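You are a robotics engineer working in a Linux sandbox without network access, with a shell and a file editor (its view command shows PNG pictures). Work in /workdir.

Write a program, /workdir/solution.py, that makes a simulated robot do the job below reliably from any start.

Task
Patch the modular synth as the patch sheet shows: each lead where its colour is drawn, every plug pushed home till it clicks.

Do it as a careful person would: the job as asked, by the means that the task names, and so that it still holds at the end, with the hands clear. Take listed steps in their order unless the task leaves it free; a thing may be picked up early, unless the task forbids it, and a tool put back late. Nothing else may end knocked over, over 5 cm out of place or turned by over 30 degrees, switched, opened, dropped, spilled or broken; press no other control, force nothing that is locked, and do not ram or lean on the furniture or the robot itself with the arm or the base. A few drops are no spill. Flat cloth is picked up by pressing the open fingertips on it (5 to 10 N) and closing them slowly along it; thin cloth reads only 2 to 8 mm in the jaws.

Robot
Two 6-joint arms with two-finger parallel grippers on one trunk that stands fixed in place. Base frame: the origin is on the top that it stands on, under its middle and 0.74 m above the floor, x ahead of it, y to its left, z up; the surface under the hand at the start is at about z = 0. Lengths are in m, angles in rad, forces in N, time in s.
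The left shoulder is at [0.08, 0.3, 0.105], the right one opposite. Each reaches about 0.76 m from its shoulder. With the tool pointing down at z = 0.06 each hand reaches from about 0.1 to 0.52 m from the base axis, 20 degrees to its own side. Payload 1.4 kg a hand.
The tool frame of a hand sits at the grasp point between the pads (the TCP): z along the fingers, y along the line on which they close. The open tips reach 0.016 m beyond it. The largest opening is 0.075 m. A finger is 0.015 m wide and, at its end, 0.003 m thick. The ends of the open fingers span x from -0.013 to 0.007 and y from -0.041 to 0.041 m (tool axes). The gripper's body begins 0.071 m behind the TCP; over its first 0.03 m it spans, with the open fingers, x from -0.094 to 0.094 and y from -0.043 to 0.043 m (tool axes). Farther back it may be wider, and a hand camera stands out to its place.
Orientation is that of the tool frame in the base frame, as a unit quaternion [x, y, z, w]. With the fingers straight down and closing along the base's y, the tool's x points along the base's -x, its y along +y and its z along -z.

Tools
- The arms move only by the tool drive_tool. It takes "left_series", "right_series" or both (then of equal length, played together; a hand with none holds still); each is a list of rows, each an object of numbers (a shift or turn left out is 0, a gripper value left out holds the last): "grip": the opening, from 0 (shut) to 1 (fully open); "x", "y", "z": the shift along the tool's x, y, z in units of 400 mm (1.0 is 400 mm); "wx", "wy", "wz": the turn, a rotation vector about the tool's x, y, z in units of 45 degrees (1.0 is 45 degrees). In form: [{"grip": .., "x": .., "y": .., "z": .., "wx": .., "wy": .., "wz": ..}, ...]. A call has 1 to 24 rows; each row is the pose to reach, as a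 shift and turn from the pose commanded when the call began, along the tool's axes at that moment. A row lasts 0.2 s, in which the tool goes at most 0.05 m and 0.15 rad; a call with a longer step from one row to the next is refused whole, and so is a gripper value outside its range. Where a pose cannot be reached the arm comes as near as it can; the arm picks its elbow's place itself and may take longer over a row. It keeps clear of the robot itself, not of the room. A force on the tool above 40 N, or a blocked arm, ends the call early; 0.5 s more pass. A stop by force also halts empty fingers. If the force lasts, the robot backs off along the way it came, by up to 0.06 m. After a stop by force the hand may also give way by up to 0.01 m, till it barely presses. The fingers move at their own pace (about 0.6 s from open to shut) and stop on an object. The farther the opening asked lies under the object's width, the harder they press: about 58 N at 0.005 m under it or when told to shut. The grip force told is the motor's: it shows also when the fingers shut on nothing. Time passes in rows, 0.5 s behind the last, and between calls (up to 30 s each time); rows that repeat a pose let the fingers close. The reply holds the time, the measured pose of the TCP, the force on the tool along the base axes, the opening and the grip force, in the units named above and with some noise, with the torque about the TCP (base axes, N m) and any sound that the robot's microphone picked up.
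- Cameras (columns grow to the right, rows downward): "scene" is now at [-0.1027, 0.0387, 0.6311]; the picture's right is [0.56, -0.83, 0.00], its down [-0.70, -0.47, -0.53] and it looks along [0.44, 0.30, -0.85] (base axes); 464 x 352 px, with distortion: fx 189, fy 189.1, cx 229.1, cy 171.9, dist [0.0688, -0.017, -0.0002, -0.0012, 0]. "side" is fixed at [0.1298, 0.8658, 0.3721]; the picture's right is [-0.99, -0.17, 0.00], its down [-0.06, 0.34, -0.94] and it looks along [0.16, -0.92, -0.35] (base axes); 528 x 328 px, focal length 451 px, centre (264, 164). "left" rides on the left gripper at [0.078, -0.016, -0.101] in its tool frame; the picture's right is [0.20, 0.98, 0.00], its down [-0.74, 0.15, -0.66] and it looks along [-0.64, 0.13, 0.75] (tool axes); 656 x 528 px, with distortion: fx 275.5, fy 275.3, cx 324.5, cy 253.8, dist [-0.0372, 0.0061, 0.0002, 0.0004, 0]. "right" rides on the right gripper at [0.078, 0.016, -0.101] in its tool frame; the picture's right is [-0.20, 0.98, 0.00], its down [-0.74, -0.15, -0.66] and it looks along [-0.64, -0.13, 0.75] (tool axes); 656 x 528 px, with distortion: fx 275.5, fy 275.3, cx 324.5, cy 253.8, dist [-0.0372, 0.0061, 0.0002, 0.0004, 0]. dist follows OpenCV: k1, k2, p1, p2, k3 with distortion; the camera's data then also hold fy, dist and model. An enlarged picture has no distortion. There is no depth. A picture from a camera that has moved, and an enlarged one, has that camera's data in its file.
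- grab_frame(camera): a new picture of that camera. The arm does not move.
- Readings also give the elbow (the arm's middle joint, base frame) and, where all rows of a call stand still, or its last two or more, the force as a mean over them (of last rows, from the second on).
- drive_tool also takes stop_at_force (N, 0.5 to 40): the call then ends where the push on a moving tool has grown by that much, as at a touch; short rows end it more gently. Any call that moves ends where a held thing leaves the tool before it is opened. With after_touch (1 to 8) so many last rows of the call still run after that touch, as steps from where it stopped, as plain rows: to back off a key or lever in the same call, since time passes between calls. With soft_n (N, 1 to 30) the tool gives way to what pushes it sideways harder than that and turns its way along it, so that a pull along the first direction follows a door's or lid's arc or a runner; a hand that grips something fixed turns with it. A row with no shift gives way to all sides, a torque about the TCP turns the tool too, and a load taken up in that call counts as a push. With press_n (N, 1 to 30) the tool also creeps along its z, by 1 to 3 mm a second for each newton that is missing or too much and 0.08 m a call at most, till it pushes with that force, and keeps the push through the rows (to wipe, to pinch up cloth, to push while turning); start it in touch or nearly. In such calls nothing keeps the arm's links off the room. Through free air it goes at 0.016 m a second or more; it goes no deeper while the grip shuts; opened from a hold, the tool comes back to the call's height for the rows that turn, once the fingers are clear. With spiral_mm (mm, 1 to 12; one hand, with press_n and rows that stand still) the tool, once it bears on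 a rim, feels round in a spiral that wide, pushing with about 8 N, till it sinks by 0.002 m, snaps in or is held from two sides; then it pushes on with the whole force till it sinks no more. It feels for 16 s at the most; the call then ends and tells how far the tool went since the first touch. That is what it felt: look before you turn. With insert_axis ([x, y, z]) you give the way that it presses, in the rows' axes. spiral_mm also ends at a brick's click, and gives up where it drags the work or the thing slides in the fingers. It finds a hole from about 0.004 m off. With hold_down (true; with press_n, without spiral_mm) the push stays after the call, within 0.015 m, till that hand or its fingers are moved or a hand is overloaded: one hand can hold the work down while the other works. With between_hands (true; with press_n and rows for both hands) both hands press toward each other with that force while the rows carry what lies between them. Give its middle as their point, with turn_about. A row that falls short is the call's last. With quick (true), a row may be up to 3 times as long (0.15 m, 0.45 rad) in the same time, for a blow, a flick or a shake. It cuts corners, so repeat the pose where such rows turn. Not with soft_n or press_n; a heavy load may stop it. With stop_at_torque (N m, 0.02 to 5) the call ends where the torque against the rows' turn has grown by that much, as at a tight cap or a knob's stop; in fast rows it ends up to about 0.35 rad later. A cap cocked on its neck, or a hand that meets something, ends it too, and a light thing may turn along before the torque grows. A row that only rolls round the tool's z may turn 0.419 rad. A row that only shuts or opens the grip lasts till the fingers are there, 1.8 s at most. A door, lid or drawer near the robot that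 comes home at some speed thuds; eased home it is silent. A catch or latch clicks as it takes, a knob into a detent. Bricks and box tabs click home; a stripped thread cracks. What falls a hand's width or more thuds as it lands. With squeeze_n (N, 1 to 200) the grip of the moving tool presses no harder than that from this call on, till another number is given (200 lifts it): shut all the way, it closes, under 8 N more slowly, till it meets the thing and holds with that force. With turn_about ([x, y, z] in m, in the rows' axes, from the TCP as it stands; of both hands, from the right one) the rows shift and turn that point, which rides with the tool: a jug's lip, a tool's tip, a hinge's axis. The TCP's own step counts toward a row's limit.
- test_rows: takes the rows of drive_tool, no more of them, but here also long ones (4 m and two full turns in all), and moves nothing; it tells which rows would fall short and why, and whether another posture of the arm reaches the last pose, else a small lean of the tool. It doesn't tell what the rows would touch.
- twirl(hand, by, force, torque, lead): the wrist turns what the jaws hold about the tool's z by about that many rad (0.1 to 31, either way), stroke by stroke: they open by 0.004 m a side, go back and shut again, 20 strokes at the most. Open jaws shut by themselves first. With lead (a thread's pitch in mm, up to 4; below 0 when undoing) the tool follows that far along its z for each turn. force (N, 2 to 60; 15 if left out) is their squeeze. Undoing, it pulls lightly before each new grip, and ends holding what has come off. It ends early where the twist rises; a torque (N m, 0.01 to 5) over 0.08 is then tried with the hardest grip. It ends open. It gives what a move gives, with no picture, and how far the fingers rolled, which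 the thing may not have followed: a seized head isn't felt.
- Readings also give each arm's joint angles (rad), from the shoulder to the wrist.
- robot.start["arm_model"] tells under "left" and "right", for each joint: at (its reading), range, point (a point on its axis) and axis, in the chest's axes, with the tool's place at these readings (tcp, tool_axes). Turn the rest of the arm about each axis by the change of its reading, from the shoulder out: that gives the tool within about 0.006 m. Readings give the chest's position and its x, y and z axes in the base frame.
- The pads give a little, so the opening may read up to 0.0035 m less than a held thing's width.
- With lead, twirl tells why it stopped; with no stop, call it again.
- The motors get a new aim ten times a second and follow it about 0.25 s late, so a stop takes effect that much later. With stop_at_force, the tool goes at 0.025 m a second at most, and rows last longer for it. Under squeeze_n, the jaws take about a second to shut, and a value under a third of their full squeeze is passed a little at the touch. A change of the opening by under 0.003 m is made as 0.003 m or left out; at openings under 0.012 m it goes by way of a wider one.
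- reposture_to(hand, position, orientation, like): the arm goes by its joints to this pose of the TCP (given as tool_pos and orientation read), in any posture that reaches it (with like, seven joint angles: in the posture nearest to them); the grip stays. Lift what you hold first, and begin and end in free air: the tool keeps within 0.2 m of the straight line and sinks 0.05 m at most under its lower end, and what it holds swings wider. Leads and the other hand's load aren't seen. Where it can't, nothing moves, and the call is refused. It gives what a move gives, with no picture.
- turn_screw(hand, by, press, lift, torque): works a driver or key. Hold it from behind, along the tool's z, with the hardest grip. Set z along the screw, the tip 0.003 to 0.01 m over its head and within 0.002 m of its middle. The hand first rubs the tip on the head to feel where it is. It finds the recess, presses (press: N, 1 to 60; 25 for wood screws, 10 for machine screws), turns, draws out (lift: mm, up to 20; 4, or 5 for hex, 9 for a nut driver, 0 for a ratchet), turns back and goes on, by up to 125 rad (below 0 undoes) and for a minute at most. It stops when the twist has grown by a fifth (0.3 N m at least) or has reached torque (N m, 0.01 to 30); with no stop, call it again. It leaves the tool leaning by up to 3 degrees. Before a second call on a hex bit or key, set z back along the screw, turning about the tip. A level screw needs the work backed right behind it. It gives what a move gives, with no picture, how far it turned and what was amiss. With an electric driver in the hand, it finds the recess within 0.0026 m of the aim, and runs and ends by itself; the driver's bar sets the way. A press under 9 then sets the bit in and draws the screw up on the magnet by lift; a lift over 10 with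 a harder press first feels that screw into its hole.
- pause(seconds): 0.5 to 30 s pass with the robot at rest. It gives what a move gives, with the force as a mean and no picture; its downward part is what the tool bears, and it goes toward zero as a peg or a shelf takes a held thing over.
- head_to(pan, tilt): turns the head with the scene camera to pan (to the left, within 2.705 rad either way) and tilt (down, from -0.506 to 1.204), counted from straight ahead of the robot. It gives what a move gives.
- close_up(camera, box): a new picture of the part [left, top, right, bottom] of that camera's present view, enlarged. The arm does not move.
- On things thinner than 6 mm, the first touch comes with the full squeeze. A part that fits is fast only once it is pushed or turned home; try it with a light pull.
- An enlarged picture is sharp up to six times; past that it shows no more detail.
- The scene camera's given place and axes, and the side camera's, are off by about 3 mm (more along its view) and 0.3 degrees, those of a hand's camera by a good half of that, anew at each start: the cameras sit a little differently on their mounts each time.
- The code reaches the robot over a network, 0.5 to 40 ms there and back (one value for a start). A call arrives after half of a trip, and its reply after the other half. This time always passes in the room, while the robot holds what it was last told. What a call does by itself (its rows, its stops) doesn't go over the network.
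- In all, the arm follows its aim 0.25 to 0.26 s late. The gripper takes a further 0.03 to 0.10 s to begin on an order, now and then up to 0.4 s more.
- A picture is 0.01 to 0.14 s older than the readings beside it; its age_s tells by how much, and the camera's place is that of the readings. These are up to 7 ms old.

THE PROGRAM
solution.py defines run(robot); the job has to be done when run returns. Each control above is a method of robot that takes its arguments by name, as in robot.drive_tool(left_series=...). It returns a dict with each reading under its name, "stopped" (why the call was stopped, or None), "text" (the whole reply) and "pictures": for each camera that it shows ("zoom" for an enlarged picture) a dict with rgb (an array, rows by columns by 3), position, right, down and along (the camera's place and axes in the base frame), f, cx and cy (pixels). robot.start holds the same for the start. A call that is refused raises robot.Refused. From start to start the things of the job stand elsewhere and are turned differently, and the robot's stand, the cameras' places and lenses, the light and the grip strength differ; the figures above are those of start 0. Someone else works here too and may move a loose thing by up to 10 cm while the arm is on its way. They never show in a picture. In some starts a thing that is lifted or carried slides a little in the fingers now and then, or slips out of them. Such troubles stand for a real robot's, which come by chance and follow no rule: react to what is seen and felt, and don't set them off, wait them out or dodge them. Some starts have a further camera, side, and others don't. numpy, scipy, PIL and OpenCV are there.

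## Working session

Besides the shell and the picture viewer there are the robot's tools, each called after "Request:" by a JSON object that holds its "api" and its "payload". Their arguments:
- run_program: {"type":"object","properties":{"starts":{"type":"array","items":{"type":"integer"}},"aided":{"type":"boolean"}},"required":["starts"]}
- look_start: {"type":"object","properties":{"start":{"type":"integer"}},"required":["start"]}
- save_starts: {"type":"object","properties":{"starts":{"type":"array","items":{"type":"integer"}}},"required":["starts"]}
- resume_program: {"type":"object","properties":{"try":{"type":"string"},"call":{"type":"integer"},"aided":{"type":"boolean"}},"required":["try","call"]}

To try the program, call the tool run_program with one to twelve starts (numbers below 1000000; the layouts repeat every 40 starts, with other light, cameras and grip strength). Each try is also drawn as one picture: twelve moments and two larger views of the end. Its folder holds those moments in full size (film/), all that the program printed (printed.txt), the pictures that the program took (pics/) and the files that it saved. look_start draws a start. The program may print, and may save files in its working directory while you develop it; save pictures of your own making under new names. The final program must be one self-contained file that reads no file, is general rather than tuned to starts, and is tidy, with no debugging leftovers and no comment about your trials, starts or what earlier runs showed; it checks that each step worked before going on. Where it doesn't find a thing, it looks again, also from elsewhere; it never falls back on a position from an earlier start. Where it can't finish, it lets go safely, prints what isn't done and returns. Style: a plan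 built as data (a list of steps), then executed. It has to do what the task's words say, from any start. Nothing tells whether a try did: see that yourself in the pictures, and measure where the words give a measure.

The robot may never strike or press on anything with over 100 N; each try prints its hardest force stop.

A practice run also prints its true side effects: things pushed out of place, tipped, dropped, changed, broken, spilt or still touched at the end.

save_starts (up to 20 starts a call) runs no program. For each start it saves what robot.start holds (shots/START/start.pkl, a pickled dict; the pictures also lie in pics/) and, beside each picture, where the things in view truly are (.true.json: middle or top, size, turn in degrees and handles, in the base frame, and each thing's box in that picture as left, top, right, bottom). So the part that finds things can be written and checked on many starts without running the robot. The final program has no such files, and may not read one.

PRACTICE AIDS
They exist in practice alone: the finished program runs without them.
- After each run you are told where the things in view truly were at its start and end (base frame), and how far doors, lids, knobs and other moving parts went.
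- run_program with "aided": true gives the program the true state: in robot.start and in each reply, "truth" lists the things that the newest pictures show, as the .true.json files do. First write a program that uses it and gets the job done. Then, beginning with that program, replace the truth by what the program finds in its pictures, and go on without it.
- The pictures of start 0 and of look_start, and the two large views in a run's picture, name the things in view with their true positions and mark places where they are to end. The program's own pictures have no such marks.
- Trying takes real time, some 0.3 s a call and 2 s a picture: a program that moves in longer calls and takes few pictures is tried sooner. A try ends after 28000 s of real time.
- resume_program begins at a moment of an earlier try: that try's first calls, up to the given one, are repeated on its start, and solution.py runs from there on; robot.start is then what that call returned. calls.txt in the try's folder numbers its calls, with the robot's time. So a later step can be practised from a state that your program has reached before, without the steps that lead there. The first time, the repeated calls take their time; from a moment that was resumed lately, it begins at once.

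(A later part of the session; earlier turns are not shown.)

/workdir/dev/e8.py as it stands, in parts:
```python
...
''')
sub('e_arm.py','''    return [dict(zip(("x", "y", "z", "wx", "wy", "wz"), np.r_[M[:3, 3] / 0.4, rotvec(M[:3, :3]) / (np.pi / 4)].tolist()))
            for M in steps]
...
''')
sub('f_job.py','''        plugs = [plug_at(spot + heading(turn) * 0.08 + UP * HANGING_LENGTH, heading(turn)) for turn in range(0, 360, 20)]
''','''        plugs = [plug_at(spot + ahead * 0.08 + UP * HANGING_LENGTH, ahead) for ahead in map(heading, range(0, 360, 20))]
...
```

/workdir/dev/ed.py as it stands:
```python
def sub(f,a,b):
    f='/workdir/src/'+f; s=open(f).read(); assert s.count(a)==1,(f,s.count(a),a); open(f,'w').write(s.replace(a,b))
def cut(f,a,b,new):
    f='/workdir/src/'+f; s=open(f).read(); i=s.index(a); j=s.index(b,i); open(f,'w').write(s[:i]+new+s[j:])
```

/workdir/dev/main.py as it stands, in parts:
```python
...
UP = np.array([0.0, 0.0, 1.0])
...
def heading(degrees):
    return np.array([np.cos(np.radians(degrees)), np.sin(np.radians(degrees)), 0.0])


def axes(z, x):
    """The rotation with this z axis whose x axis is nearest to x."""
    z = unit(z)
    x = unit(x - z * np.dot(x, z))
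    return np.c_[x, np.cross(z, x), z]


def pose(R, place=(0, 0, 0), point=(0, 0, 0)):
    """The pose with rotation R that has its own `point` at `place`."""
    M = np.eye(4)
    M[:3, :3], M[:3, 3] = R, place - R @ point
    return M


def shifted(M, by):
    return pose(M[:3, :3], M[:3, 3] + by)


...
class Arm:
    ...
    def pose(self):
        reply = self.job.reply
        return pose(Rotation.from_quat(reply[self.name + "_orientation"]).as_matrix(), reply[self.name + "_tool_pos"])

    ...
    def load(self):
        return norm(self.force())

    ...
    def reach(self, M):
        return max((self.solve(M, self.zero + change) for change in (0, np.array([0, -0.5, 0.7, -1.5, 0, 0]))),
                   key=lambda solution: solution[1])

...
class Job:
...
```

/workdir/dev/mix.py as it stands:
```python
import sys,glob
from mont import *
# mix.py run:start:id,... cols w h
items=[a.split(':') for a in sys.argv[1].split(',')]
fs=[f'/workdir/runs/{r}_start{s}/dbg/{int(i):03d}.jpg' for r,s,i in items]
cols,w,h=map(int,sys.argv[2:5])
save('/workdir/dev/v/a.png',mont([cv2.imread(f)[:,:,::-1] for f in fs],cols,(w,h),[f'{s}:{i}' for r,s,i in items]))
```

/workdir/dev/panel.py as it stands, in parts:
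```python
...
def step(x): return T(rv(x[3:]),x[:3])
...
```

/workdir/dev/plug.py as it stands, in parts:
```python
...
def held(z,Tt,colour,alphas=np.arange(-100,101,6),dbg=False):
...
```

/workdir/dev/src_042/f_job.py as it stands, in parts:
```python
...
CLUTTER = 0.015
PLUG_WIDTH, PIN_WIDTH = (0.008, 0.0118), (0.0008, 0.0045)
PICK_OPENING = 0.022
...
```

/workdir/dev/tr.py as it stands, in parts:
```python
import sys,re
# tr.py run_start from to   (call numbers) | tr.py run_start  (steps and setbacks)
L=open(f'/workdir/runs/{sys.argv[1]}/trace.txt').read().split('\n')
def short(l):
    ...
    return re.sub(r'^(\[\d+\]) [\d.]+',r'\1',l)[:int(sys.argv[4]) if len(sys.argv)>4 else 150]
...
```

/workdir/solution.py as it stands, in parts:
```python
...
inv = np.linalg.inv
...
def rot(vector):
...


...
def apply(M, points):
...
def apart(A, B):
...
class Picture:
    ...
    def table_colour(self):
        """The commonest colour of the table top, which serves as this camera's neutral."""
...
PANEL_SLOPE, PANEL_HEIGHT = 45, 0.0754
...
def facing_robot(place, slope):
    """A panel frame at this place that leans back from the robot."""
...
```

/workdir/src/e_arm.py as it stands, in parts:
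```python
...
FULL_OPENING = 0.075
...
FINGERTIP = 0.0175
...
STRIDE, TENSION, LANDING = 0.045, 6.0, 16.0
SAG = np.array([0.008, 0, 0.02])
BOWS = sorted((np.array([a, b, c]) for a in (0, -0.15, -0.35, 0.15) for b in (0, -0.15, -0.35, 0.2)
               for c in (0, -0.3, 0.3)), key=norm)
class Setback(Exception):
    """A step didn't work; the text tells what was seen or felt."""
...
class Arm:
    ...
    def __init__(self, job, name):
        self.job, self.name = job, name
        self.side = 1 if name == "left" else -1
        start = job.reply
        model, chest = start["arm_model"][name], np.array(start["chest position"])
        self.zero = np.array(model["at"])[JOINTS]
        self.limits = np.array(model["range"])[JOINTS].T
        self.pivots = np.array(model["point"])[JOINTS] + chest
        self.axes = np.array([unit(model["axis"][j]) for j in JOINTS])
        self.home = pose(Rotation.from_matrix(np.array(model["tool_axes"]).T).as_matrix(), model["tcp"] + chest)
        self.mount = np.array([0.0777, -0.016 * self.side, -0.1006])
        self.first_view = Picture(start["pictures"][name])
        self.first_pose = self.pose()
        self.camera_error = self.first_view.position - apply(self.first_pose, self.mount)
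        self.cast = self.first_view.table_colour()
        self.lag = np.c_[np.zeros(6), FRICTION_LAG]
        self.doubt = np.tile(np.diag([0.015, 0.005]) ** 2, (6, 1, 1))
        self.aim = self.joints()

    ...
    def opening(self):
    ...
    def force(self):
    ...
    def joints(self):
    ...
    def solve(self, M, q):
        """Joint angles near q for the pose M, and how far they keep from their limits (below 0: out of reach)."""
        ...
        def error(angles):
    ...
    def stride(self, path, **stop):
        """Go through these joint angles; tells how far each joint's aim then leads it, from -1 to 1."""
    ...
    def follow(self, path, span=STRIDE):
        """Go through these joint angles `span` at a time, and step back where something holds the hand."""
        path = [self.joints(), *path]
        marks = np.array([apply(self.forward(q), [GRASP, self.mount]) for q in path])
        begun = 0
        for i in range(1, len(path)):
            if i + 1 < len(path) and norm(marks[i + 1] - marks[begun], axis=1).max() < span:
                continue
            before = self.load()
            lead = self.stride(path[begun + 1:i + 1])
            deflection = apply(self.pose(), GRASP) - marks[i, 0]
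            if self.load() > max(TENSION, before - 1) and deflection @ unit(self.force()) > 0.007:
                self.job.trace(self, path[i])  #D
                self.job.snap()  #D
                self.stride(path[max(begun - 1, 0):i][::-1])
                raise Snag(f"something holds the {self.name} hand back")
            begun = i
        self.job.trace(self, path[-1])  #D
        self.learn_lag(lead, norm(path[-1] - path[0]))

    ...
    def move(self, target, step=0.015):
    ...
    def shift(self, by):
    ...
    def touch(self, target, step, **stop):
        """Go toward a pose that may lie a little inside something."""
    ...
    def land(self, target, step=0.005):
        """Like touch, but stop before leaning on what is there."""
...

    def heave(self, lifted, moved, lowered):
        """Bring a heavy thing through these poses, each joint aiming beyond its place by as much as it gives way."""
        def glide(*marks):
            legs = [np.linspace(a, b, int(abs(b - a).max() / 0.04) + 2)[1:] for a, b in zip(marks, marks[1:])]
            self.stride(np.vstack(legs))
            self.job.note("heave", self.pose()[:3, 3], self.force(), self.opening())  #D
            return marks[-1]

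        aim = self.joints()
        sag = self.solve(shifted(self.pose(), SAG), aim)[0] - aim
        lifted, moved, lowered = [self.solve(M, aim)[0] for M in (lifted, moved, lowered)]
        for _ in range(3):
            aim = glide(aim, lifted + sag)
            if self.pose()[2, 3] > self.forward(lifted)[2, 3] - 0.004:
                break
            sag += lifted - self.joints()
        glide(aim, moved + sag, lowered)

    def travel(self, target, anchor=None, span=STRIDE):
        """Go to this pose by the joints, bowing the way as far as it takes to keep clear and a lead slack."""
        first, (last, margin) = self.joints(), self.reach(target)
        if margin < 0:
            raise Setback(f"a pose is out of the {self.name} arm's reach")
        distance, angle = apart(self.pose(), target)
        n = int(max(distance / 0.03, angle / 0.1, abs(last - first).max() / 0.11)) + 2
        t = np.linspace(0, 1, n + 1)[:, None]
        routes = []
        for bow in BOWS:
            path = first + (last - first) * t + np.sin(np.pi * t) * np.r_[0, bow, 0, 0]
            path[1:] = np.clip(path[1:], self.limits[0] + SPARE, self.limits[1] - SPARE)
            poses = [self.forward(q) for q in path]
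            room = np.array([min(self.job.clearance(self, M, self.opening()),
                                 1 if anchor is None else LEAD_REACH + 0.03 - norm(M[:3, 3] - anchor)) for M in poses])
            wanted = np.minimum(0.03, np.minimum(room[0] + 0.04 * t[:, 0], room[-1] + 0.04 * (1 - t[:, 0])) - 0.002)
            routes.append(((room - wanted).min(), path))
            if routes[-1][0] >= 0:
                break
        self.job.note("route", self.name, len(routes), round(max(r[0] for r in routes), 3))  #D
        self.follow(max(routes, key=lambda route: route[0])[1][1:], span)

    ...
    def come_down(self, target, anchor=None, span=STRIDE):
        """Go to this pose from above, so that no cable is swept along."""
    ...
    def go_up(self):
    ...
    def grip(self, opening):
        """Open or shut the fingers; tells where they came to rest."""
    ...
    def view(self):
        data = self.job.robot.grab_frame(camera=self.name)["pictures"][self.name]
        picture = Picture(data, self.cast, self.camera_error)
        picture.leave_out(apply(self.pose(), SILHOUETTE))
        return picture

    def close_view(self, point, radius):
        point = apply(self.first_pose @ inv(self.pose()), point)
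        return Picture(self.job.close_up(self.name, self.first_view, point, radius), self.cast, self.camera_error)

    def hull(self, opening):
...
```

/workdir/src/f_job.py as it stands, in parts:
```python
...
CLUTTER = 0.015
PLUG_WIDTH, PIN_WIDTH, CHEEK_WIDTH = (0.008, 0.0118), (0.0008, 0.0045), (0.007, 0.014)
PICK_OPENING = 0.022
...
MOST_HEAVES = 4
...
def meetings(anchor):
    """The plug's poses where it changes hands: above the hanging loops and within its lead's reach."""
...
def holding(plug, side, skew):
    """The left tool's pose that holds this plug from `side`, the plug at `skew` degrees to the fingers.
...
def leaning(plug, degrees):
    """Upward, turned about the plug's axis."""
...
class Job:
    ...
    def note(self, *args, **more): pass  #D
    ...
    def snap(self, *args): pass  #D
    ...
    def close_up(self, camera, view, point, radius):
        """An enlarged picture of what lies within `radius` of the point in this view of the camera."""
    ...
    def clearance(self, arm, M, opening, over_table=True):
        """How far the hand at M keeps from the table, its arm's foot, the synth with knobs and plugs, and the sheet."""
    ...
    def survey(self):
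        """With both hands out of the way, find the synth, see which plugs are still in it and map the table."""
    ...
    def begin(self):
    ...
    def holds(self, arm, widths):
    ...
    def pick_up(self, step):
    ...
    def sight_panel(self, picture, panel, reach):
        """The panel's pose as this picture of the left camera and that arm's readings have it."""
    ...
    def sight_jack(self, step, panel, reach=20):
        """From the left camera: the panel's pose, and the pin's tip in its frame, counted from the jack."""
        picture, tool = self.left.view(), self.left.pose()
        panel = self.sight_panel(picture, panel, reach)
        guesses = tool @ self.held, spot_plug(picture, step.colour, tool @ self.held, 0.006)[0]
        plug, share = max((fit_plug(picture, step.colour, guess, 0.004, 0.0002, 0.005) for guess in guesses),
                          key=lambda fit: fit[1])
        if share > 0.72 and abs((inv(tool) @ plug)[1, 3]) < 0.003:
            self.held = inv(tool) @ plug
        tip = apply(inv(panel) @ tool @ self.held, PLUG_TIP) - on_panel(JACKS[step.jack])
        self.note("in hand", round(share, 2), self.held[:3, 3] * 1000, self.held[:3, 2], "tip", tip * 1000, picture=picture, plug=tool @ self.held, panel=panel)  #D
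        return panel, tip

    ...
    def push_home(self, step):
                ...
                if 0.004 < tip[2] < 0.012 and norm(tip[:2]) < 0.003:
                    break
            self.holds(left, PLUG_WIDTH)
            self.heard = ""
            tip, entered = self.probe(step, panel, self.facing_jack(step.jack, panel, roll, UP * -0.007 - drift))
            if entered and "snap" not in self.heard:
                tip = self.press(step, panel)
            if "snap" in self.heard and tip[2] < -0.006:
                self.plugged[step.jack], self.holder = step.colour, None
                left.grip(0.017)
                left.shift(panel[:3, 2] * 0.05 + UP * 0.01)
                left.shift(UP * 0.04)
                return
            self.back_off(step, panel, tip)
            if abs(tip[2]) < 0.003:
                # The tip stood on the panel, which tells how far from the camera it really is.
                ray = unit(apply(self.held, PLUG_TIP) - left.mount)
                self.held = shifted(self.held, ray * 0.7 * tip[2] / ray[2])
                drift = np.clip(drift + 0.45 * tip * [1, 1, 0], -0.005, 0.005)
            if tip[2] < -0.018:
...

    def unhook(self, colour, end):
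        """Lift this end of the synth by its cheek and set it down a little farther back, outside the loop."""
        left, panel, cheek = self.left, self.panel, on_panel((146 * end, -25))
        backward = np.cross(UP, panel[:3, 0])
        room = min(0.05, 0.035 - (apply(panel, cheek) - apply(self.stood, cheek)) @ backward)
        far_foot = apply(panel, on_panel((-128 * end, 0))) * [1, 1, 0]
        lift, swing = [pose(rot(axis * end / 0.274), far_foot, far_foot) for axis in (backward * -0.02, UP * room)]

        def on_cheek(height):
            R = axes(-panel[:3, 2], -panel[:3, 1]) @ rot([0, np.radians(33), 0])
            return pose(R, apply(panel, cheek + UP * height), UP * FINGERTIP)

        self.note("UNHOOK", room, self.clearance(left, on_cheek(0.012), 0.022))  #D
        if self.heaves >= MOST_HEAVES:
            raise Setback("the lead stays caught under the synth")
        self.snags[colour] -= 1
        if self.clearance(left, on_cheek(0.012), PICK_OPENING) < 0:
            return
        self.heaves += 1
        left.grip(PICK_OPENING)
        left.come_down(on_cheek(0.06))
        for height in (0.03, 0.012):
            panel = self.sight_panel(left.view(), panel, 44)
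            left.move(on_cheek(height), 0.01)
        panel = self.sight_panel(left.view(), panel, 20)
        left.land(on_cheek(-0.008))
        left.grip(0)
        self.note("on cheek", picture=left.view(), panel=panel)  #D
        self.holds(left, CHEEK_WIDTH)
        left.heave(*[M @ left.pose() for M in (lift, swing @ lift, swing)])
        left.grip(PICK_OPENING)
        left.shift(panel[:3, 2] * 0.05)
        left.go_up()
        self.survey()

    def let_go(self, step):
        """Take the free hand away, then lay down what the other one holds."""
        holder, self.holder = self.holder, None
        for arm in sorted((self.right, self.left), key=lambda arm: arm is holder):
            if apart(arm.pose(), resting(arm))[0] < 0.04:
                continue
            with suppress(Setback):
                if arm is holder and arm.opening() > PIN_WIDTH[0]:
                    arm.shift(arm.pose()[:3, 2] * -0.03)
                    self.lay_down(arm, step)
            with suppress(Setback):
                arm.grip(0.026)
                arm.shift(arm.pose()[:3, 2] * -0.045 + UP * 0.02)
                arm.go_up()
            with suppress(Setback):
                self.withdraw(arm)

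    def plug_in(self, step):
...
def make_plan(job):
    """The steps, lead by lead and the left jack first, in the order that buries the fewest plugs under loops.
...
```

View /workdir/dev/v/a.png

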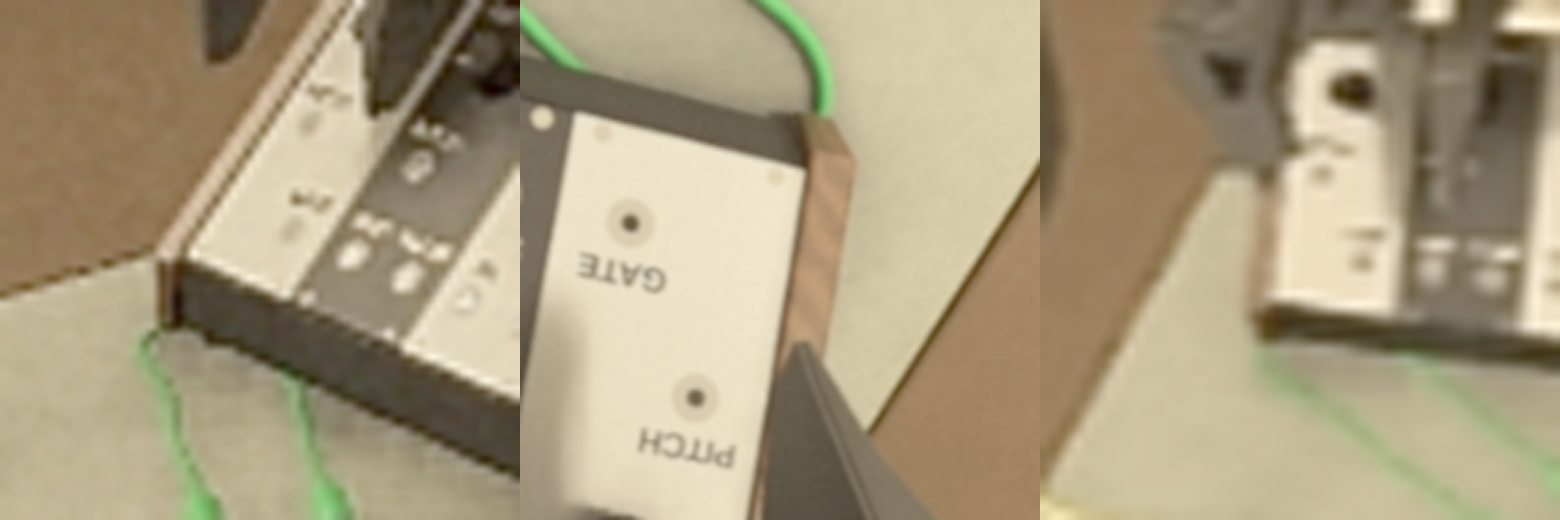

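```bash
cd /workdir/dev; cat > g3.py <<'EOF'
import pickle,numpy as np
from main import *
st=pickle.load(open('/workdir/shots/28/start.pkl','rb'))
class R: start=st
job=Job(R()); left=job.left
for place in ([0.41,0.346,0.002],[0.39,0.335,0.002],[0.41,0.28,0.002]):
  print(place)
  for sgn in (1,-1):
    for pitch in (15,22,30):
      row=[]
      for hd in (-90,-75,-60,-45,-30,-15,0,15):
        z=heading(hd)*np.cos(np.radians(pitch))-UP*np.sin(np.radians(pitch))
        Rm=axes(z,sgn*np.cross(UP,z)); 
        down=np.sign(-Rm[2,1])
        M=pose(Rm,place,[0,down*0.039,0.016])
        q,m=left.reach(M); q2,m2=left.reach(shifted(M,-heading(hd)*0.03+UP*0.02))
        row.append('%5.2f'%min(m,m2))
      print(' x dir',sgn,'pitch',pitch,' '.join(row))
print(left.limits)
EOF
python3 g3.py
```

```text
[0.41, 0.346, 0.002]
 x dir 1 pitch 15 -0.69 -0.18 -0.68 -0.78  0.00 -0.05 -0.08  0.02
 x dir 1 pitch 22 -0.77 -0.33 -0.90 -0.75 -0.10  0.05  0.02  0.11
 x dir 1 pitch 30 -0.20 -0.54 -1.06 -0.71 -0.16  0.18  0.16  0.24
 x dir -1 pitch 15 -0.79 -0.35  0.21  0.23  0.37  0.21  0.02 -0.08
 x dir -1 pitch 22 -0.56 -0.14  0.35  0.36  0.48  0.30  0.11  0.02
 x dir -1 pitch 30 -0.34  0.05  0.49  0.51  0.62  0.41  0.24  0.16
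[0.39, 0.335, 0.002]
 x dir 1 pitch 15 -0.76 -0.13 -0.65 -0.86 -0.01 -0.13 -0.15 -0.03
 x dir 1 pitch 22 -0.25 -0.31 -0.88 -0.79 -0.11 -0.02 -0.04  0.06
 x dir 1 pitch 30 -0.20 -0.53 -1.05 -0.72 -0.16  0.11  0.10  0.19
 x dir -1 pitch 15 -0.62 -0.27  0.23  0.23  0.36  0.13 -0.06 -0.16
 x dir -1 pitch 22 -0.43 -0.07  0.35  0.36  0.46  0.21  0.04 -0.05
 x dir -1 pitch 30 -0.23  0.11  0.49  0.50  0.55  0.33  0.17  0.10
[0.41, 0.28, 0.002]
 x dir 1 pitch 15 -0.61 -0.44 -1.03 -0.15 -0.02 -0.09 -0.02  0.14
 x dir 1 pitch 22 -0.22 -0.69 -1.00 -0.25  0.07  0.01  0.07  0.23
 x dir 1 pitch 30 -0.42 -0.89 -0.89 -0.30  0.11  0.15  0.20  0.35
 x dir -1 pitch 15 -0.46  0.02  0.23  0.31  0.27  0.06 -0.07 -0.08
 x dir -1 pitch 22 -0.25  0.22  0.35  0.43  0.35  0.15  0.03  0.02
 x dir -1 pitch 30 -0.06  0.37  0.49  0.57  0.46  0.27  0.17  0.16
[[-2.58309 -1.53589  0.03491 -1.53589  0.03491 -2.05949]
 [ 3.01942  2.05949  3.05433  1.53589  3.10669  2.05949]]
```

```bash
cd /workdir/dev; cp -r ../src src_051; cat > e9.py <<'EOF'
from ed import sub, cut
# --- the camera's sideways error
sub('e_arm.py','''        self.cast = self.first_view.table_colour()
''','''        self.sideways_error = 0.0
        self.cast = self.first_view.table_colour()
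''')
sub('e_arm.py','''        picture = Picture(data, self.cast, self.camera_error)
''','''        picture = Picture(data, self.cast, self.camera_error + self.pose()[:3, 1] * self.sideways_error)
''')
sub('e_arm.py','''        return Picture(self.job.close_up(self.name, self.first_view, point, radius), self.cast, self.camera_error)
''','''        data = self.job.close_up(self.name, self.first_view, point, radius)
        return Picture(data, self.cast, self.camera_error + self.pose()[:3, 1] * self.sideways_error)
''')
sub('f_job.py','abs((inv(tool) @ plug)[1, 3]) < 0.003:','abs((inv(tool) @ plug)[1, 3]) < 0.006:')
sub('f_job.py','''                self.plugged[step.jack], self.holder = step.colour, None
''','''                self.plugged[step.jack], self.holder = step.colour, None
                # The jaws centre the plug, so what it seems to be off centre is the camera's error.
                left.sideways_error += self.held[1, 3]
''')
# --- lifting on one finger
cut('e_arm.py', '    def heave(self', '    def travel(self', '''    def heave(self, *targets):
        """Bring a heavy thing through these poses, each joint aiming beyond its place by as much as it gives way."""
        aim = self.joints()
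        for target in targets:
            goal = self.solve(target, aim)[0]
            for _ in range(5):
                change = goal - self.joints()
                self.stride(np.linspace(aim, aim + change, 4)[1:])
                aim = aim + change
                self.job.note("heave", (self.pose() - target)[:3, 3] * 1000, np.degrees(apart(self.pose(), target)[1]).round(1), self.force())  #D
                if apart(self.pose(), target)[0] < 0.004:
                    break
            self.job.note("heaved", picture=self.view())  #D

''')
sub('e_arm.py','SAG = np.array([0.008, 0, 0.02])\n','LOWER_TIP = np.array([-0.003, 0.0405, 0.0165])\n')
sub('f_job.py','PLUG_WIDTH, PIN_WIDTH, CHEEK_WIDTH = (0.008, 0.0118), (0.0008, 0.0045), (0.007, 0.014)','PLUG_WIDTH, PIN_WIDTH = (0.008, 0.0118), (0.0008, 0.0045)')
cut('f_job.py', '    def unhook(self, colour, end):', '    def let_go(self', '''    def unhook(self, colour, end):
        """Lift the synth's front on one finger and set this end down a little farther back, outside the loop."""
        if self.heaves >= MOST_HEAVES:
            raise Setback("the lead stays caught under the synth")
        self.heaves += 1
        self.snags[colour] -= 1
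        left, panel = self.left, self.panel
        finger = axes(heading(70) - 0.4 * UP, heading(-20))

        def front(panel):
            """A frame on the table under the synth's front edge: x to the right, y backward."""
            return panel @ pose(rot([-np.radians(PANEL_SLOPE), 0, 0])) @ pose(np.eye(3), [0.095 * end, -0.046, -PANEL_HEIGHT])

        def at_front(depth, height):
            return front(panel) @ pose(finger, [0, depth, height], LOWER_TIP)

        room = min(0.04, 0.03 - (inv(front(self.stood)) @ front(panel))[1, 3])
        self.note("UNHOOK", room, self.clearance(left, at_front(-0.015, 0.01), FULL_OPENING), left.reach(at_front(-0.015, 0))[1])  #D
        left.grip(FULL_OPENING)
        left.come_down(at_front(-0.025, 0.04))
        for height in (0.02, 0.008):
            panel = self.sight_panel(left.view(), panel, 44)
            left.move(at_front(-0.014, height), 0.01)
        for depth in (-0.012, 0.012, 0.016):
            panel = self.sight_panel(left.view(), panel, 20)
            self.note("tip", apply(inv(front(panel)) @ left.pose(), LOWER_TIP) * 1000, picture=left.view(), panel=panel)  #D
            left.land(at_front(depth, -0.005))
        panel = self.sight_panel(left.view(), panel, 20)
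        self.note("tip", apply(inv(front(panel)) @ left.pose(), LOWER_TIP) * 1000, picture=left.close_view(apply(left.pose(), LOWER_TIP), 0.05))  #D
        under, (_, back, up) = left.pose(), front(panel)[:3, :3].T
        left.heave(shifted(under, up * 0.014), shifted(under, up * 0.014 + back * room))
        self.snap()  #D
        left.land(shifted(under, back * room - up * 0.003))
        left.touch(shifted(left.pose(), back * -0.04), 0.01)
        left.go_up()
        self.survey()

''')
EOF
python3 e9.py; cat > p28d.py <<'EOF'

def _run(robot):
    job = Job(robot)
    job.begin()
    plan = make_plan(job)
    try:
        job.unhook("green", -1)
        job.pick_up(plan[0])
        job.left.travel(holding(meetings(None)[0], leaning(meetings(None)[0], 45), min(job.skew, 92)))
        print("free")
    except Setback as s:
        print(s)
        job.note("SETBACK", s)
    job.snap()
EOF
python3 build.py dev; cat p28d.py >> ../solution.py; cd ..; python3 -c "
import solution as s, pickle, numpy as np
st=pickle.load(open('/workdir/shots/28/start.pkl','rb'))
class R: start=st
job=s.Job(R()); left=job.left
for x,y,yaw in ((.432,.204,0),(.404,.186,12)):
  job.panel=panel=s.pose(s.rot(s.UP*np.radians(yaw))@s.facing_robot([0,0,0],45)[:3,:3],[x,y,.0754])
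  F=panel@s.pose(s.rot([-np.pi/4,0,0]))@s.pose(np.eye(3),[-0.095,-0.046,-0.0754]); print(F.round(3))
  finger=s.axes(s.heading(70)-0.4*s.UP,s.heading(-20))
  for d,h in ((-.025,.04),(-.014,.008),(.01,0),(.04,.014)):
    M=F@s.pose(finger,[0,d,h],s.LOWER_TIP); print(left.reach(M)[1].round(2), round(job.clearance(left,M,.075),3))
"; rm -f trace.txt
```

```text
[[ 0.     1.     0.     0.386]
 [-1.     0.     0.     0.299]
 [ 0.     0.     1.     0.   ]
 [ 0.     0.     0.     1.   ]]
0.2 0.024
0.17 0.006
0.23 -0.011
0.35 -0.041
[[ 0.208  0.978  0.     0.339]
 [-0.978  0.208  0.     0.269]
 [ 0.     0.     1.     0.   ]
 [ 0.     0.     0.     1.   ]]
-0.05 0.007
-0.14 0.004
-0.08 -0.011
0.05 -0.041
```

Request:
{"api": "run_program", "payload": {"starts": [28,68,108]}}

```text
start 28: the program ran to its end; ended at 78 s after 77 calls; force stops 0; side effects: modular green lead b is still touched; picture: runs/052_start28/film.png
truly, at the start (base frame, m): yellow synth lead middle [0.273, 0.423, 0.003]; yellow patch plug middle [0.238, 0.324, 0.006], turned 152.0 degrees; yellow patch plug middle [0.276, 0.318, 0.006], turned 32.0 degrees; red synth lead middle [0.19, -0.037, 0.003]; red patch plug middle [0.2, 0.068, 0.006], turned 153.0 degrees; red patch plug middle [0.237, 0.058, 0.006], turned 7.0 degrees; blue synth lead middle [0.266, -0.034, 0.003]; blue patch plug middle [0.301, 0.065, 0.006], turned -15.0 degrees; blue patch plug middle [0.334, 0.047, 0.006], turned 35.0 degrees; green synth lead middle [0.365, 0.288, 0.002]; green patch plug middle [0.295, 0.209, 0.006], turned -23.0 degrees; green patch plug middle [0.327, 0.189, 0.006], turned 105.0 degrees; sequencer knob middle [0.454, 0.316, 0.103], turned to 135.0 degrees (shut 0.0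, open 270.0); oscillator knob middle [0.453, 0.26, 0.103], turned to 0.0 degrees (shut 0.0, open 270.0); filter knob middle [0.452, 0.204, 0.103], turned to 270.0 degrees (shut 0.0, open 270.0); modular synth middle [0.449, 0.204, 0.063], turned -91.0 degrees
truly, at the end (base frame, m): yellow synth lead middle [0.273, 0.423, 0.003]; yellow patch plug middle [0.238, 0.324, 0.006], turned 152.0 degrees; yellow patch plug middle [0.276, 0.318, 0.006], turned 32.0 degrees; red synth lead middle [0.19, -0.037, 0.003]; red patch plug middle [0.2, 0.068, 0.006], turned 153.0 degrees; red patch plug middle [0.237, 0.058, 0.006], turned 7.0 degrees; blue synth lead middle [0.266, -0.034, 0.003]; blue patch plug middle [0.301, 0.065, 0.006], turned -15.0 degrees; blue patch plug middle [0.334, 0.047, 0.006], turned 35.0 degrees; green synth lead middle [0.39, 0.301, 0.007]; green patch plug middle [0.308, 0.227, 0.006], turned -40.0 degrees; green patch plug middle [0.331, 0.225, 0.028], turned -83.0 degrees; modular synth middle [0.467, 0.211, 0.063], turned -98.0 degrees; filter knob middle [0.471, 0.21, 0.103], turned to 270.0 degrees (shut 0.0, open 270.0); oscillator knob middle [0.479, 0.265, 0.103], turned to 0.0 degrees (shut 0.0, open 270.0); wobbler knob middle [0.463, 0.155, 0.103], turned to 135.0 degrees (shut 0.0, open 270.0)
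truly, parts that move: sequencer knob turns from 0 (shut) to 270 (open) degrees: 135 at the start, 135 to 135 on the way, 135 at the end; oscillator knob turns from 0 (shut) to 270 (open) degrees: 0 at the start, 0 to 0 on the way, 0 at the end; filter knob turns from 0 (shut) to 270 (open) degrees: 270 at the start, 270 to 270 on the way, 270 at the end; wobbler knob turns from 0 (shut) to 270 (open) degrees: 135 at the start, 135 to 135 on the way, 135 at the end
something holds the left hand back

start 68: the program ran to its end; ended at 80 s after 79 calls; force stops 0; side effects: modular green lead a is still touched; picture: runs/052_start68/film.png
truly, at the start (base frame, m): yellow synth lead middle [0.273, 0.423, 0.003]; yellow patch plug middle [0.238, 0.324, 0.006], turned 152.0 degrees; yellow patch plug middle [0.276, 0.318, 0.006], turned 32.0 degrees; red synth lead middle [0.19, -0.037, 0.003]; red patch plug middle [0.2, 0.068, 0.006], turned 153.0 degrees; red patch plug middle [0.237, 0.058, 0.006], turned 7.0 degrees; blue synth lead middle [0.266, -0.034, 0.003]; blue patch plug middle [0.301, 0.065, 0.006], turned -15.0 degrees; blue patch plug middle [0.334, 0.047, 0.006], turned 35.0 degrees; green synth lead middle [0.365, 0.288, 0.002]; green patch plug middle [0.295, 0.209, 0.006], turned -23.0 degrees; green patch plug middle [0.327, 0.189, 0.006], turned 105.0 degrees; sequencer knob middle [0.454, 0.316, 0.103], turned to 135.0 degrees (shut 0.0, open 270.0); oscillator knob middle [0.453, 0.26, 0.103], turned to 0.0 degrees (shut 0.0, open 270.0); filter knob middle [0.452, 0.204, 0.103], turned to 270.0 degrees (shut 0.0, open 270.0); modular synth middle [0.449, 0.204, 0.063], turned -91.0 degrees
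truly, at the end (base frame, m): yellow synth lead middle [0.273, 0.423, 0.003]; yellow patch plug middle [0.238, 0.324, 0.006], turned 152.0 degrees; yellow patch plug middle [0.276, 0.318, 0.006], turned 32.0 degrees; red synth lead middle [0.19, -0.037, 0.003]; red patch plug middle [0.2, 0.068, 0.006], turned 153.0 degrees; red patch plug middle [0.237, 0.058, 0.006], turned 7.0 degrees; blue synth lead middle [0.266, -0.034, 0.003]; blue patch plug middle [0.301, 0.065, 0.006], turned -15.0 degrees; blue patch plug middle [0.334, 0.047, 0.006], turned 35.0 degrees; green synth lead middle [0.389, 0.297, 0.02]; green patch plug middle [0.305, 0.234, 0.074], turned -91.0 degrees; green patch plug middle [0.342, 0.216, 0.006], turned -36.0 degrees; filter knob middle [0.464, 0.209, 0.103], turned to 270.0 degrees (shut 0.0, open 270.0); modular synth middle [0.461, 0.209, 0.063], turned -96.0 degrees; oscillator knob middle [0.47, 0.264, 0.103], turned to 0.0 degrees (shut 0.0, open 270.0); wobbler knob middle [0.459, 0.153, 0.103], turned to 135.0 degrees (shut 0.0, open 270.0)
truly, parts that move: sequencer knob turns from 0 (shut) to 270 (open) degrees: 135 at the start, 135 to 135 on the way, 135 at the end; oscillator knob turns from 0 (shut) to 270 (open) degrees: 0 at the start, 0 to 0 on the way, 0 at the end; filter knob turns from 0 (shut) to 270 (open) degrees: 270 at the start, 270 to 270 on the way, 270 at the end; wobbler knob turns from 0 (shut) to 270 (open) degrees: 135 at the start, 135 to 135 on the way, 135 at the end
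something holds the left hand back

start 108: the program ran to its end; ended at 80 s after 78 calls; force stops 0; side effects: modular green lead b is still touched; picture: runs/052_start108/film.png
truly, at the start (base frame, m): yellow synth lead middle [0.273, 0.423, 0.003]; yellow patch plug middle [0.238, 0.324, 0.006], turned 152.0 degrees; yellow patch plug middle [0.276, 0.318, 0.006], turned 32.0 degrees; red synth lead middle [0.19, -0.037, 0.003]; red patch plug middle [0.2, 0.068, 0.006], turned 153.0 degrees; red patch plug middle [0.237, 0.058, 0.006], turned 7.0 degrees; blue synth lead middle [0.266, -0.034, 0.003]; blue patch plug middle [0.301, 0.065, 0.006], turned -15.0 degrees; blue patch plug middle [0.334, 0.047, 0.006], turned 35.0 degrees; green synth lead middle [0.365, 0.288, 0.002]; green patch plug middle [0.295, 0.209, 0.006], turned -23.0 degrees; green patch plug middle [0.327, 0.189, 0.006], turned 105.0 degrees; sequencer knob middle [0.454, 0.316, 0.103], turned to 135.0 degrees (shut 0.0, open 270.0); oscillator knob middle [0.453, 0.26, 0.103], turned to 0.0 degrees (shut 0.0, open 270.0); filter knob middle [0.452, 0.204, 0.103], turned to 270.0 degrees (shut 0.0, open 270.0); modular synth middle [0.449, 0.204, 0.063], turned -91.0 degrees
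truly, at the end (base frame, m): yellow synth lead middle [0.273, 0.423, 0.003]; yellow patch plug middle [0.238, 0.324, 0.006], turned 152.0 degrees; yellow patch plug middle [0.276, 0.318, 0.006], turned 32.0 degrees; red synth lead middle [0.19, -0.037, 0.003]; red patch plug middle [0.2, 0.068, 0.006], turned 153.0 degrees; red patch plug middle [0.237, 0.058, 0.006], turned 7.0 degrees; blue synth lead middle [0.266, -0.034, 0.003]; blue patch plug middle [0.301, 0.065, 0.006], turned -15.0 degrees; blue patch plug middle [0.334, 0.047, 0.006], turned 35.0 degrees; green synth lead middle [0.396, 0.3, 0.005]; green patch plug middle [0.312, 0.227, 0.006], turned -21.0 degrees; green patch plug middle [0.337, 0.226, 0.03], turned 41.0 degrees; modular synth middle [0.469, 0.211, 0.063], turned -99.0 degrees; filter knob middle [0.473, 0.211, 0.103], turned to 270.0 degrees (shut 0.0, open 270.0); oscillator knob middle [0.481, 0.266, 0.103], turned to 0.0 degrees (shut 0.0, open 270.0); wobbler knob middle [0.464, 0.156, 0.103], turned to 135.0 degrees (shut 0.0, open 270.0)
truly, parts that move: sequencer knob turns from 0 (shut) to 270 (open) degrees: 135 at the start, 135 to 135 on the way, 135 at the end; oscillator knob turns from 0 (shut) to 270 (open) degrees: 0 at the start, 0 to 0 on the way, 0 at the end; filter knob turns from 0 (shut) to 270 (open) degrees: 270 at the start, 270 to 270 on the way, 270 at the end; wobbler knob turns from 0 (shut) to 270 (open) degrees: 135 at the start, 135 to 135 on the way, 135 at the end
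something holds the left hand back
```

```bash
cd /workdir/dev; for s in 28 68 108; do python3 tr.py 052_start$s 14 60 130 | grep -v "panel \.\|grip\|route\|watch\|\] left \[" | head -22; done
```

```text
[26] <002> tip [-1.6 -14.7 5.6]
[29] <003> tip [.2 -11.9 .5]
[30] touched left stopped in row 7 (left hand): the force on the tool changed by as much as was asked; the c
[32] <004> tip [6. -2.1 .4]
[33] touched left stopped in row 5 (left hand): the force on the tool changed by as much as was asked; the c
[35] <005> tip [8.3 -2.1 .7]
[36] heave [-.289 -.025 -1.098] .1 [-.1 .8 -3.3]
[37] <006> heaved
[38] heave [-22.2 -9.8 -11.5] 5.7 [-15.7 1.7 5.1]
[39] heave [-13.9 -1.8 -11.2] 5.7 [-16.3 2. 4.8]
[40] heave [1.3 7.4 -7.1] 2.8 [-12.6 .5 .]
[41] heave [-.352 -.696 .225] .9 [-13.5 1.3 .1]
[42] <007> heaved
[43] <008> snap
[56] synth .57 [.479 .226 .043]
[56] <009> panel at [.45 .216 .075] -8.5
[26] <002> tip [.2 -15.5 8.1]
[29] <003> tip [.6 -1.4 1.5]
[30] touched left stopped in row 5 (left hand): the force on the tool changed by as much as was asked; the c
[32] <004> tip [5.9 -1.6 1.6]
[33] touched left stopped in row 4 (left hand): the force on the tool changed by as much as was asked; the c
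[35] <005> tip [7.7 -1.2 2.2]
[36] heave [. -.1 -4.3] .5 [-1.3 -.4 -1.3]
[37] heave [.041 1.386 .704] .6 [-.1 -1.3 -1.3]
[38] <006> heaved
[39] heave [-21.8 -11.9 -1.7] 5.8 [-16.5 2.6 6.3]
[40] heave [-1.3 -8.7 -11.1] 4.6 [-15.5 .8 3.4]
[41] heave [.3 4.5 -8.2] 2.7 [-12.7 .2 -1.2]
[42] heave [.1 -1.3 -2.8] .8 [-12.5 .4 -1.4]
[43] <007> heaved
[44] <008> snap
[57] synth .54 [.485 .223 .045]
[57] <009> panel at [.454 .213 .075] -9.1
[26] <002> tip [1.9 -15.1 1.]
[29] <003> tip [. -11.6 -1.]
[30] touched left stopped in row 6 (left hand): the force on the tool changed by as much as was asked; the c
[32] <004> tip [7.5 .7 -.2]
[33] touched left stopped in row 5 (left hand): the force on the tool changed by as much as was asked; the c
[35] <005> tip [12.9 .9 .]
[36] heave [-2.4 -.6 -3.] .8 [.2 . -2.7]
[37] <006> heaved
[38] heave [-2.9 -11.3 -11.6] 5.3 [-16.3 1.9 4.9]
[39] heave [-1.2 -7.7 -11.5] 4.6 [-14.1 .1 2.1]
[40] heave [-1.5 4.7 -9.5] 2.7 [-12.1 1.2 -1.7]
[41] heave [-1. -1.8 -5.4] 1.6 [-13.1 2.9 -1.7]
[42] heave [-1.375 1.417 .216] 1.0 [-12.2 3. -.9]
[43] <007> heaved
[44] <008> snap
[57] synth .57 [.482 .223 .045]
[57] <009> panel at [.452 .213 .075] -9.4
```

```bash
cd /workdir/dev; python3 mix.py 052:28:5,052:108:5,052:28:3,052:108:7 2 640 500
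```

```text
(no output)
```

View /workdir/dev/v/a.png

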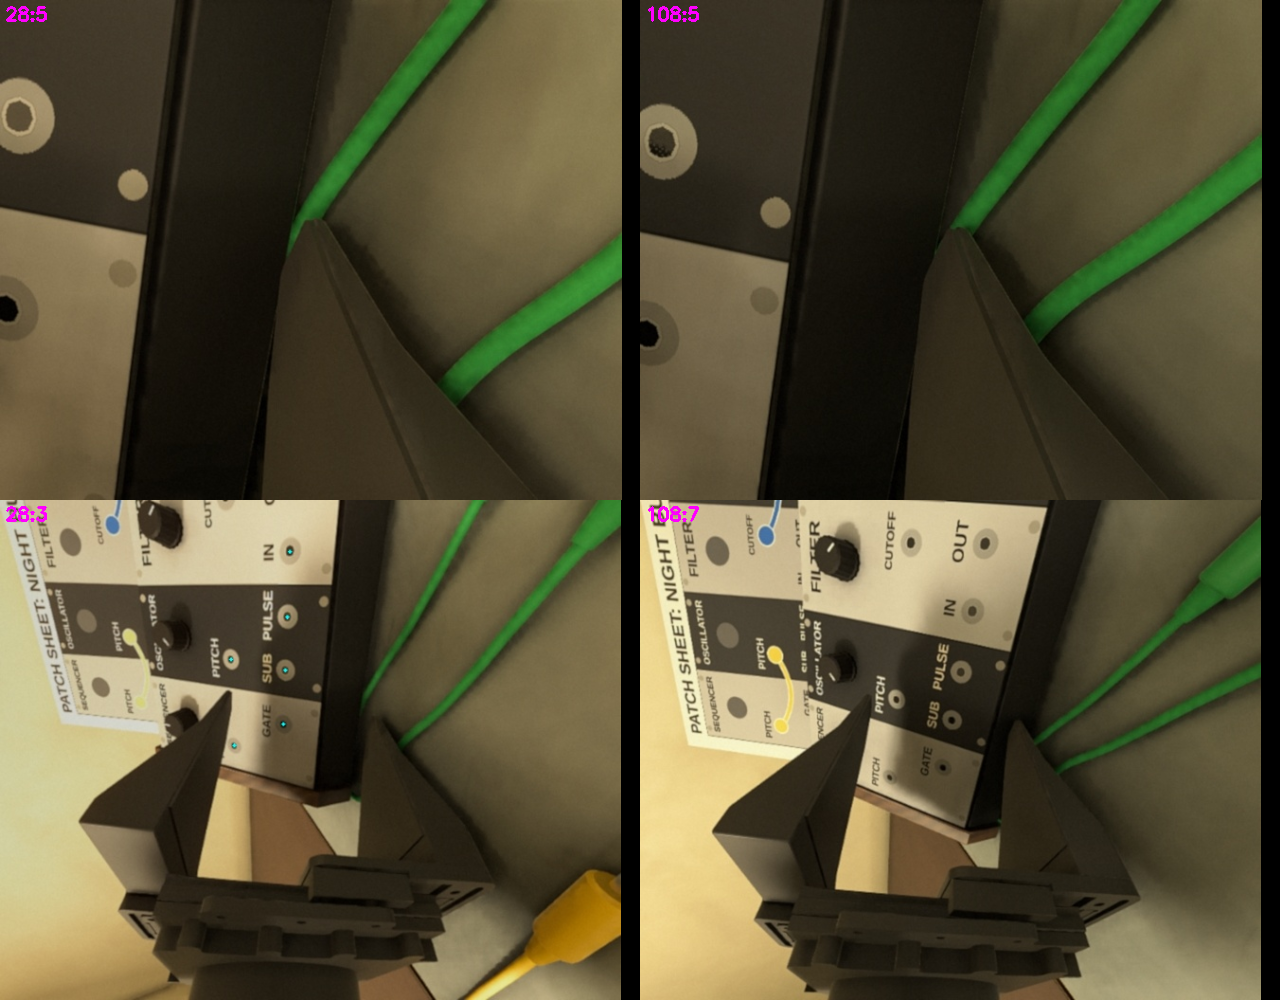

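```bash
cd /workdir/dev; cat > e10.py <<'EOF'
from ed import sub, cut
sub('e_arm.py','LOWER_TIP = np.array([-0.003, 0.0405, 0.0165])\n','')
sub('e_arm.py','            self.job.note("heaved", picture=self.view())  #D\n','            self.job.snap()  #D\n')
sub('e_arm.py','.round(1), self.force())  #D','.round(1), self.force(), self.opening())  #D')
sub('f_job.py','PLUG_WIDTH, PIN_WIDTH = (0.008, 0.0118), (0.0008, 0.0045)','PLUG_WIDTH, PIN_WIDTH, CHEEK_WIDTH = (0.008, 0.0118), (0.0008, 0.0045), (0.007, 0.014)')
cut('f_job.py', '    def unhook(self, colour, end):', '    def let_go(self', '''    def unhook(self, colour, end):
        """Lift this corner of the synth by its cheek and set it down a little farther back, outside the loop."""
        if self.heaves >= MOST_HEAVES:
            raise Setback("the lead stays caught under the synth")
        self.heaves += 1
        self.snags[colour] -= 1
        left, panel = self.left, self.panel
        # In the panel's frame: on the table below the cheek's front, x to the right and y backward.
        corner = pose(rot([-np.radians(PANEL_SLOPE), 0, 0]), point=[-0.146 * end, 0.046, PANEL_HEIGHT])

        def on_cheek(gap, height):
            return panel @ corner @ pose(axes([0, 1, -0.87], -UP), [0, -gap, height], UP * FINGERTIP)

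        room = min(0.045, 0.03 - (inv(self.stood @ corner) @ panel @ corner)[1, 3])
        self.note("UNHOOK", room, self.clearance(left, on_cheek(0.015, 0.02), 0.022), left.reach(on_cheek(0.025, 0.02))[1])  #D
        left.grip(PICK_OPENING)
        left.come_down(on_cheek(0.035, 0.04))
        for gap in (0.022, 0.012):
            panel = self.sight_panel(left.view(), panel, 44)
            left.move(on_cheek(gap, 0.022), 0.01)
        panel = self.sight_panel(left.view(), panel, 20)
        self.note("tip", apply(inv(panel @ corner) @ left.pose(), UP * FINGERTIP) * 1000, picture=left.view(), panel=panel)  #D
        left.touch(on_cheek(-0.006, 0.022), 0.005, stop_at_force=8)
        left.grip(0)
        self.note("tip", apply(inv(panel @ corner) @ left.pose(), UP * FINGERTIP) * 1000, picture=left.view(), panel=panel)  #D
        self.holds(left, CHEEK_WIDTH)
        held, (_, back, up) = left.pose(), (panel @ corner)[:3, :3].T
        left.heave(*[shifted(held, by) for by in (up * 0.014 + back * 0.003, up * 0.014 + back * room, back * room)])
        left.grip(PICK_OPENING)
        left.shift(back * -0.03 + up * 0.02)
        left.go_up()
        self.survey()

''')
EOF
python3 e10.py; cat > p28d.py <<'EOF'

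def _run(robot):
    job = Job(robot)
    job.begin()
    plan = make_plan(job)
    job.plug_in(plan[0])
    job.survey()
    try:
        job.unhook("green", -1)
    except Setback as s:
        print(s)
        job.note("SETBACK", s)
        job.let_go(plan[0])
        job.survey()
    try:
        job.pick_up(plan[0])
        job.left.travel(holding(meetings(None)[0], leaning(meetings(None)[0], 45), min(job.skew, 92)))
        print("free")
    except Setback as s:
        print(s)
        job.note("SETBACK", s)
    job.snap()
EOF
python3 build.py dev; cat p28d.py >> ../solution.py; cd ..; python3 -c "
import solution as s, pickle, numpy as np
st=pickle.load(open('/workdir/shots/28/start.pkl','rb'))
class R: start=st
job=s.Job(R()); left=job.left
for x,y,yaw in ((.432,.204,0),(.404,.186,12)):
  job.panel=panel=s.pose(s.rot(s.UP*np.radians(yaw))@s.facing_robot([0,0,0],45)[:3,:3],[x,y,.0754])
  F=panel@s.pose(s.rot([-np.pi/4,0,0]),point=[0.146,0.046,0.0754]); print(F[:3,3].round(3))
  for d,h in ((.035,.04),(.022,.022),(0,.022),(-.04,.036)):
    M=F@s.pose(s.axes([0,1,-.87],-s.UP),[0,-d,h],s.UP*s.FINGERTIP); print(left.reach(M)[1].round(2), round(job.clearance(left,M,.022),3))
"; rm -f trace.txt
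```

```text
[0.386 0.35  0.   ]
0.38 0.023
0.36 0.005
0.42 -0.001
0.59 -0.023
[0.329 0.319 0.   ]
0.25 0.023
0.21 0.005
0.25 -0.001
0.4 -0.023
```

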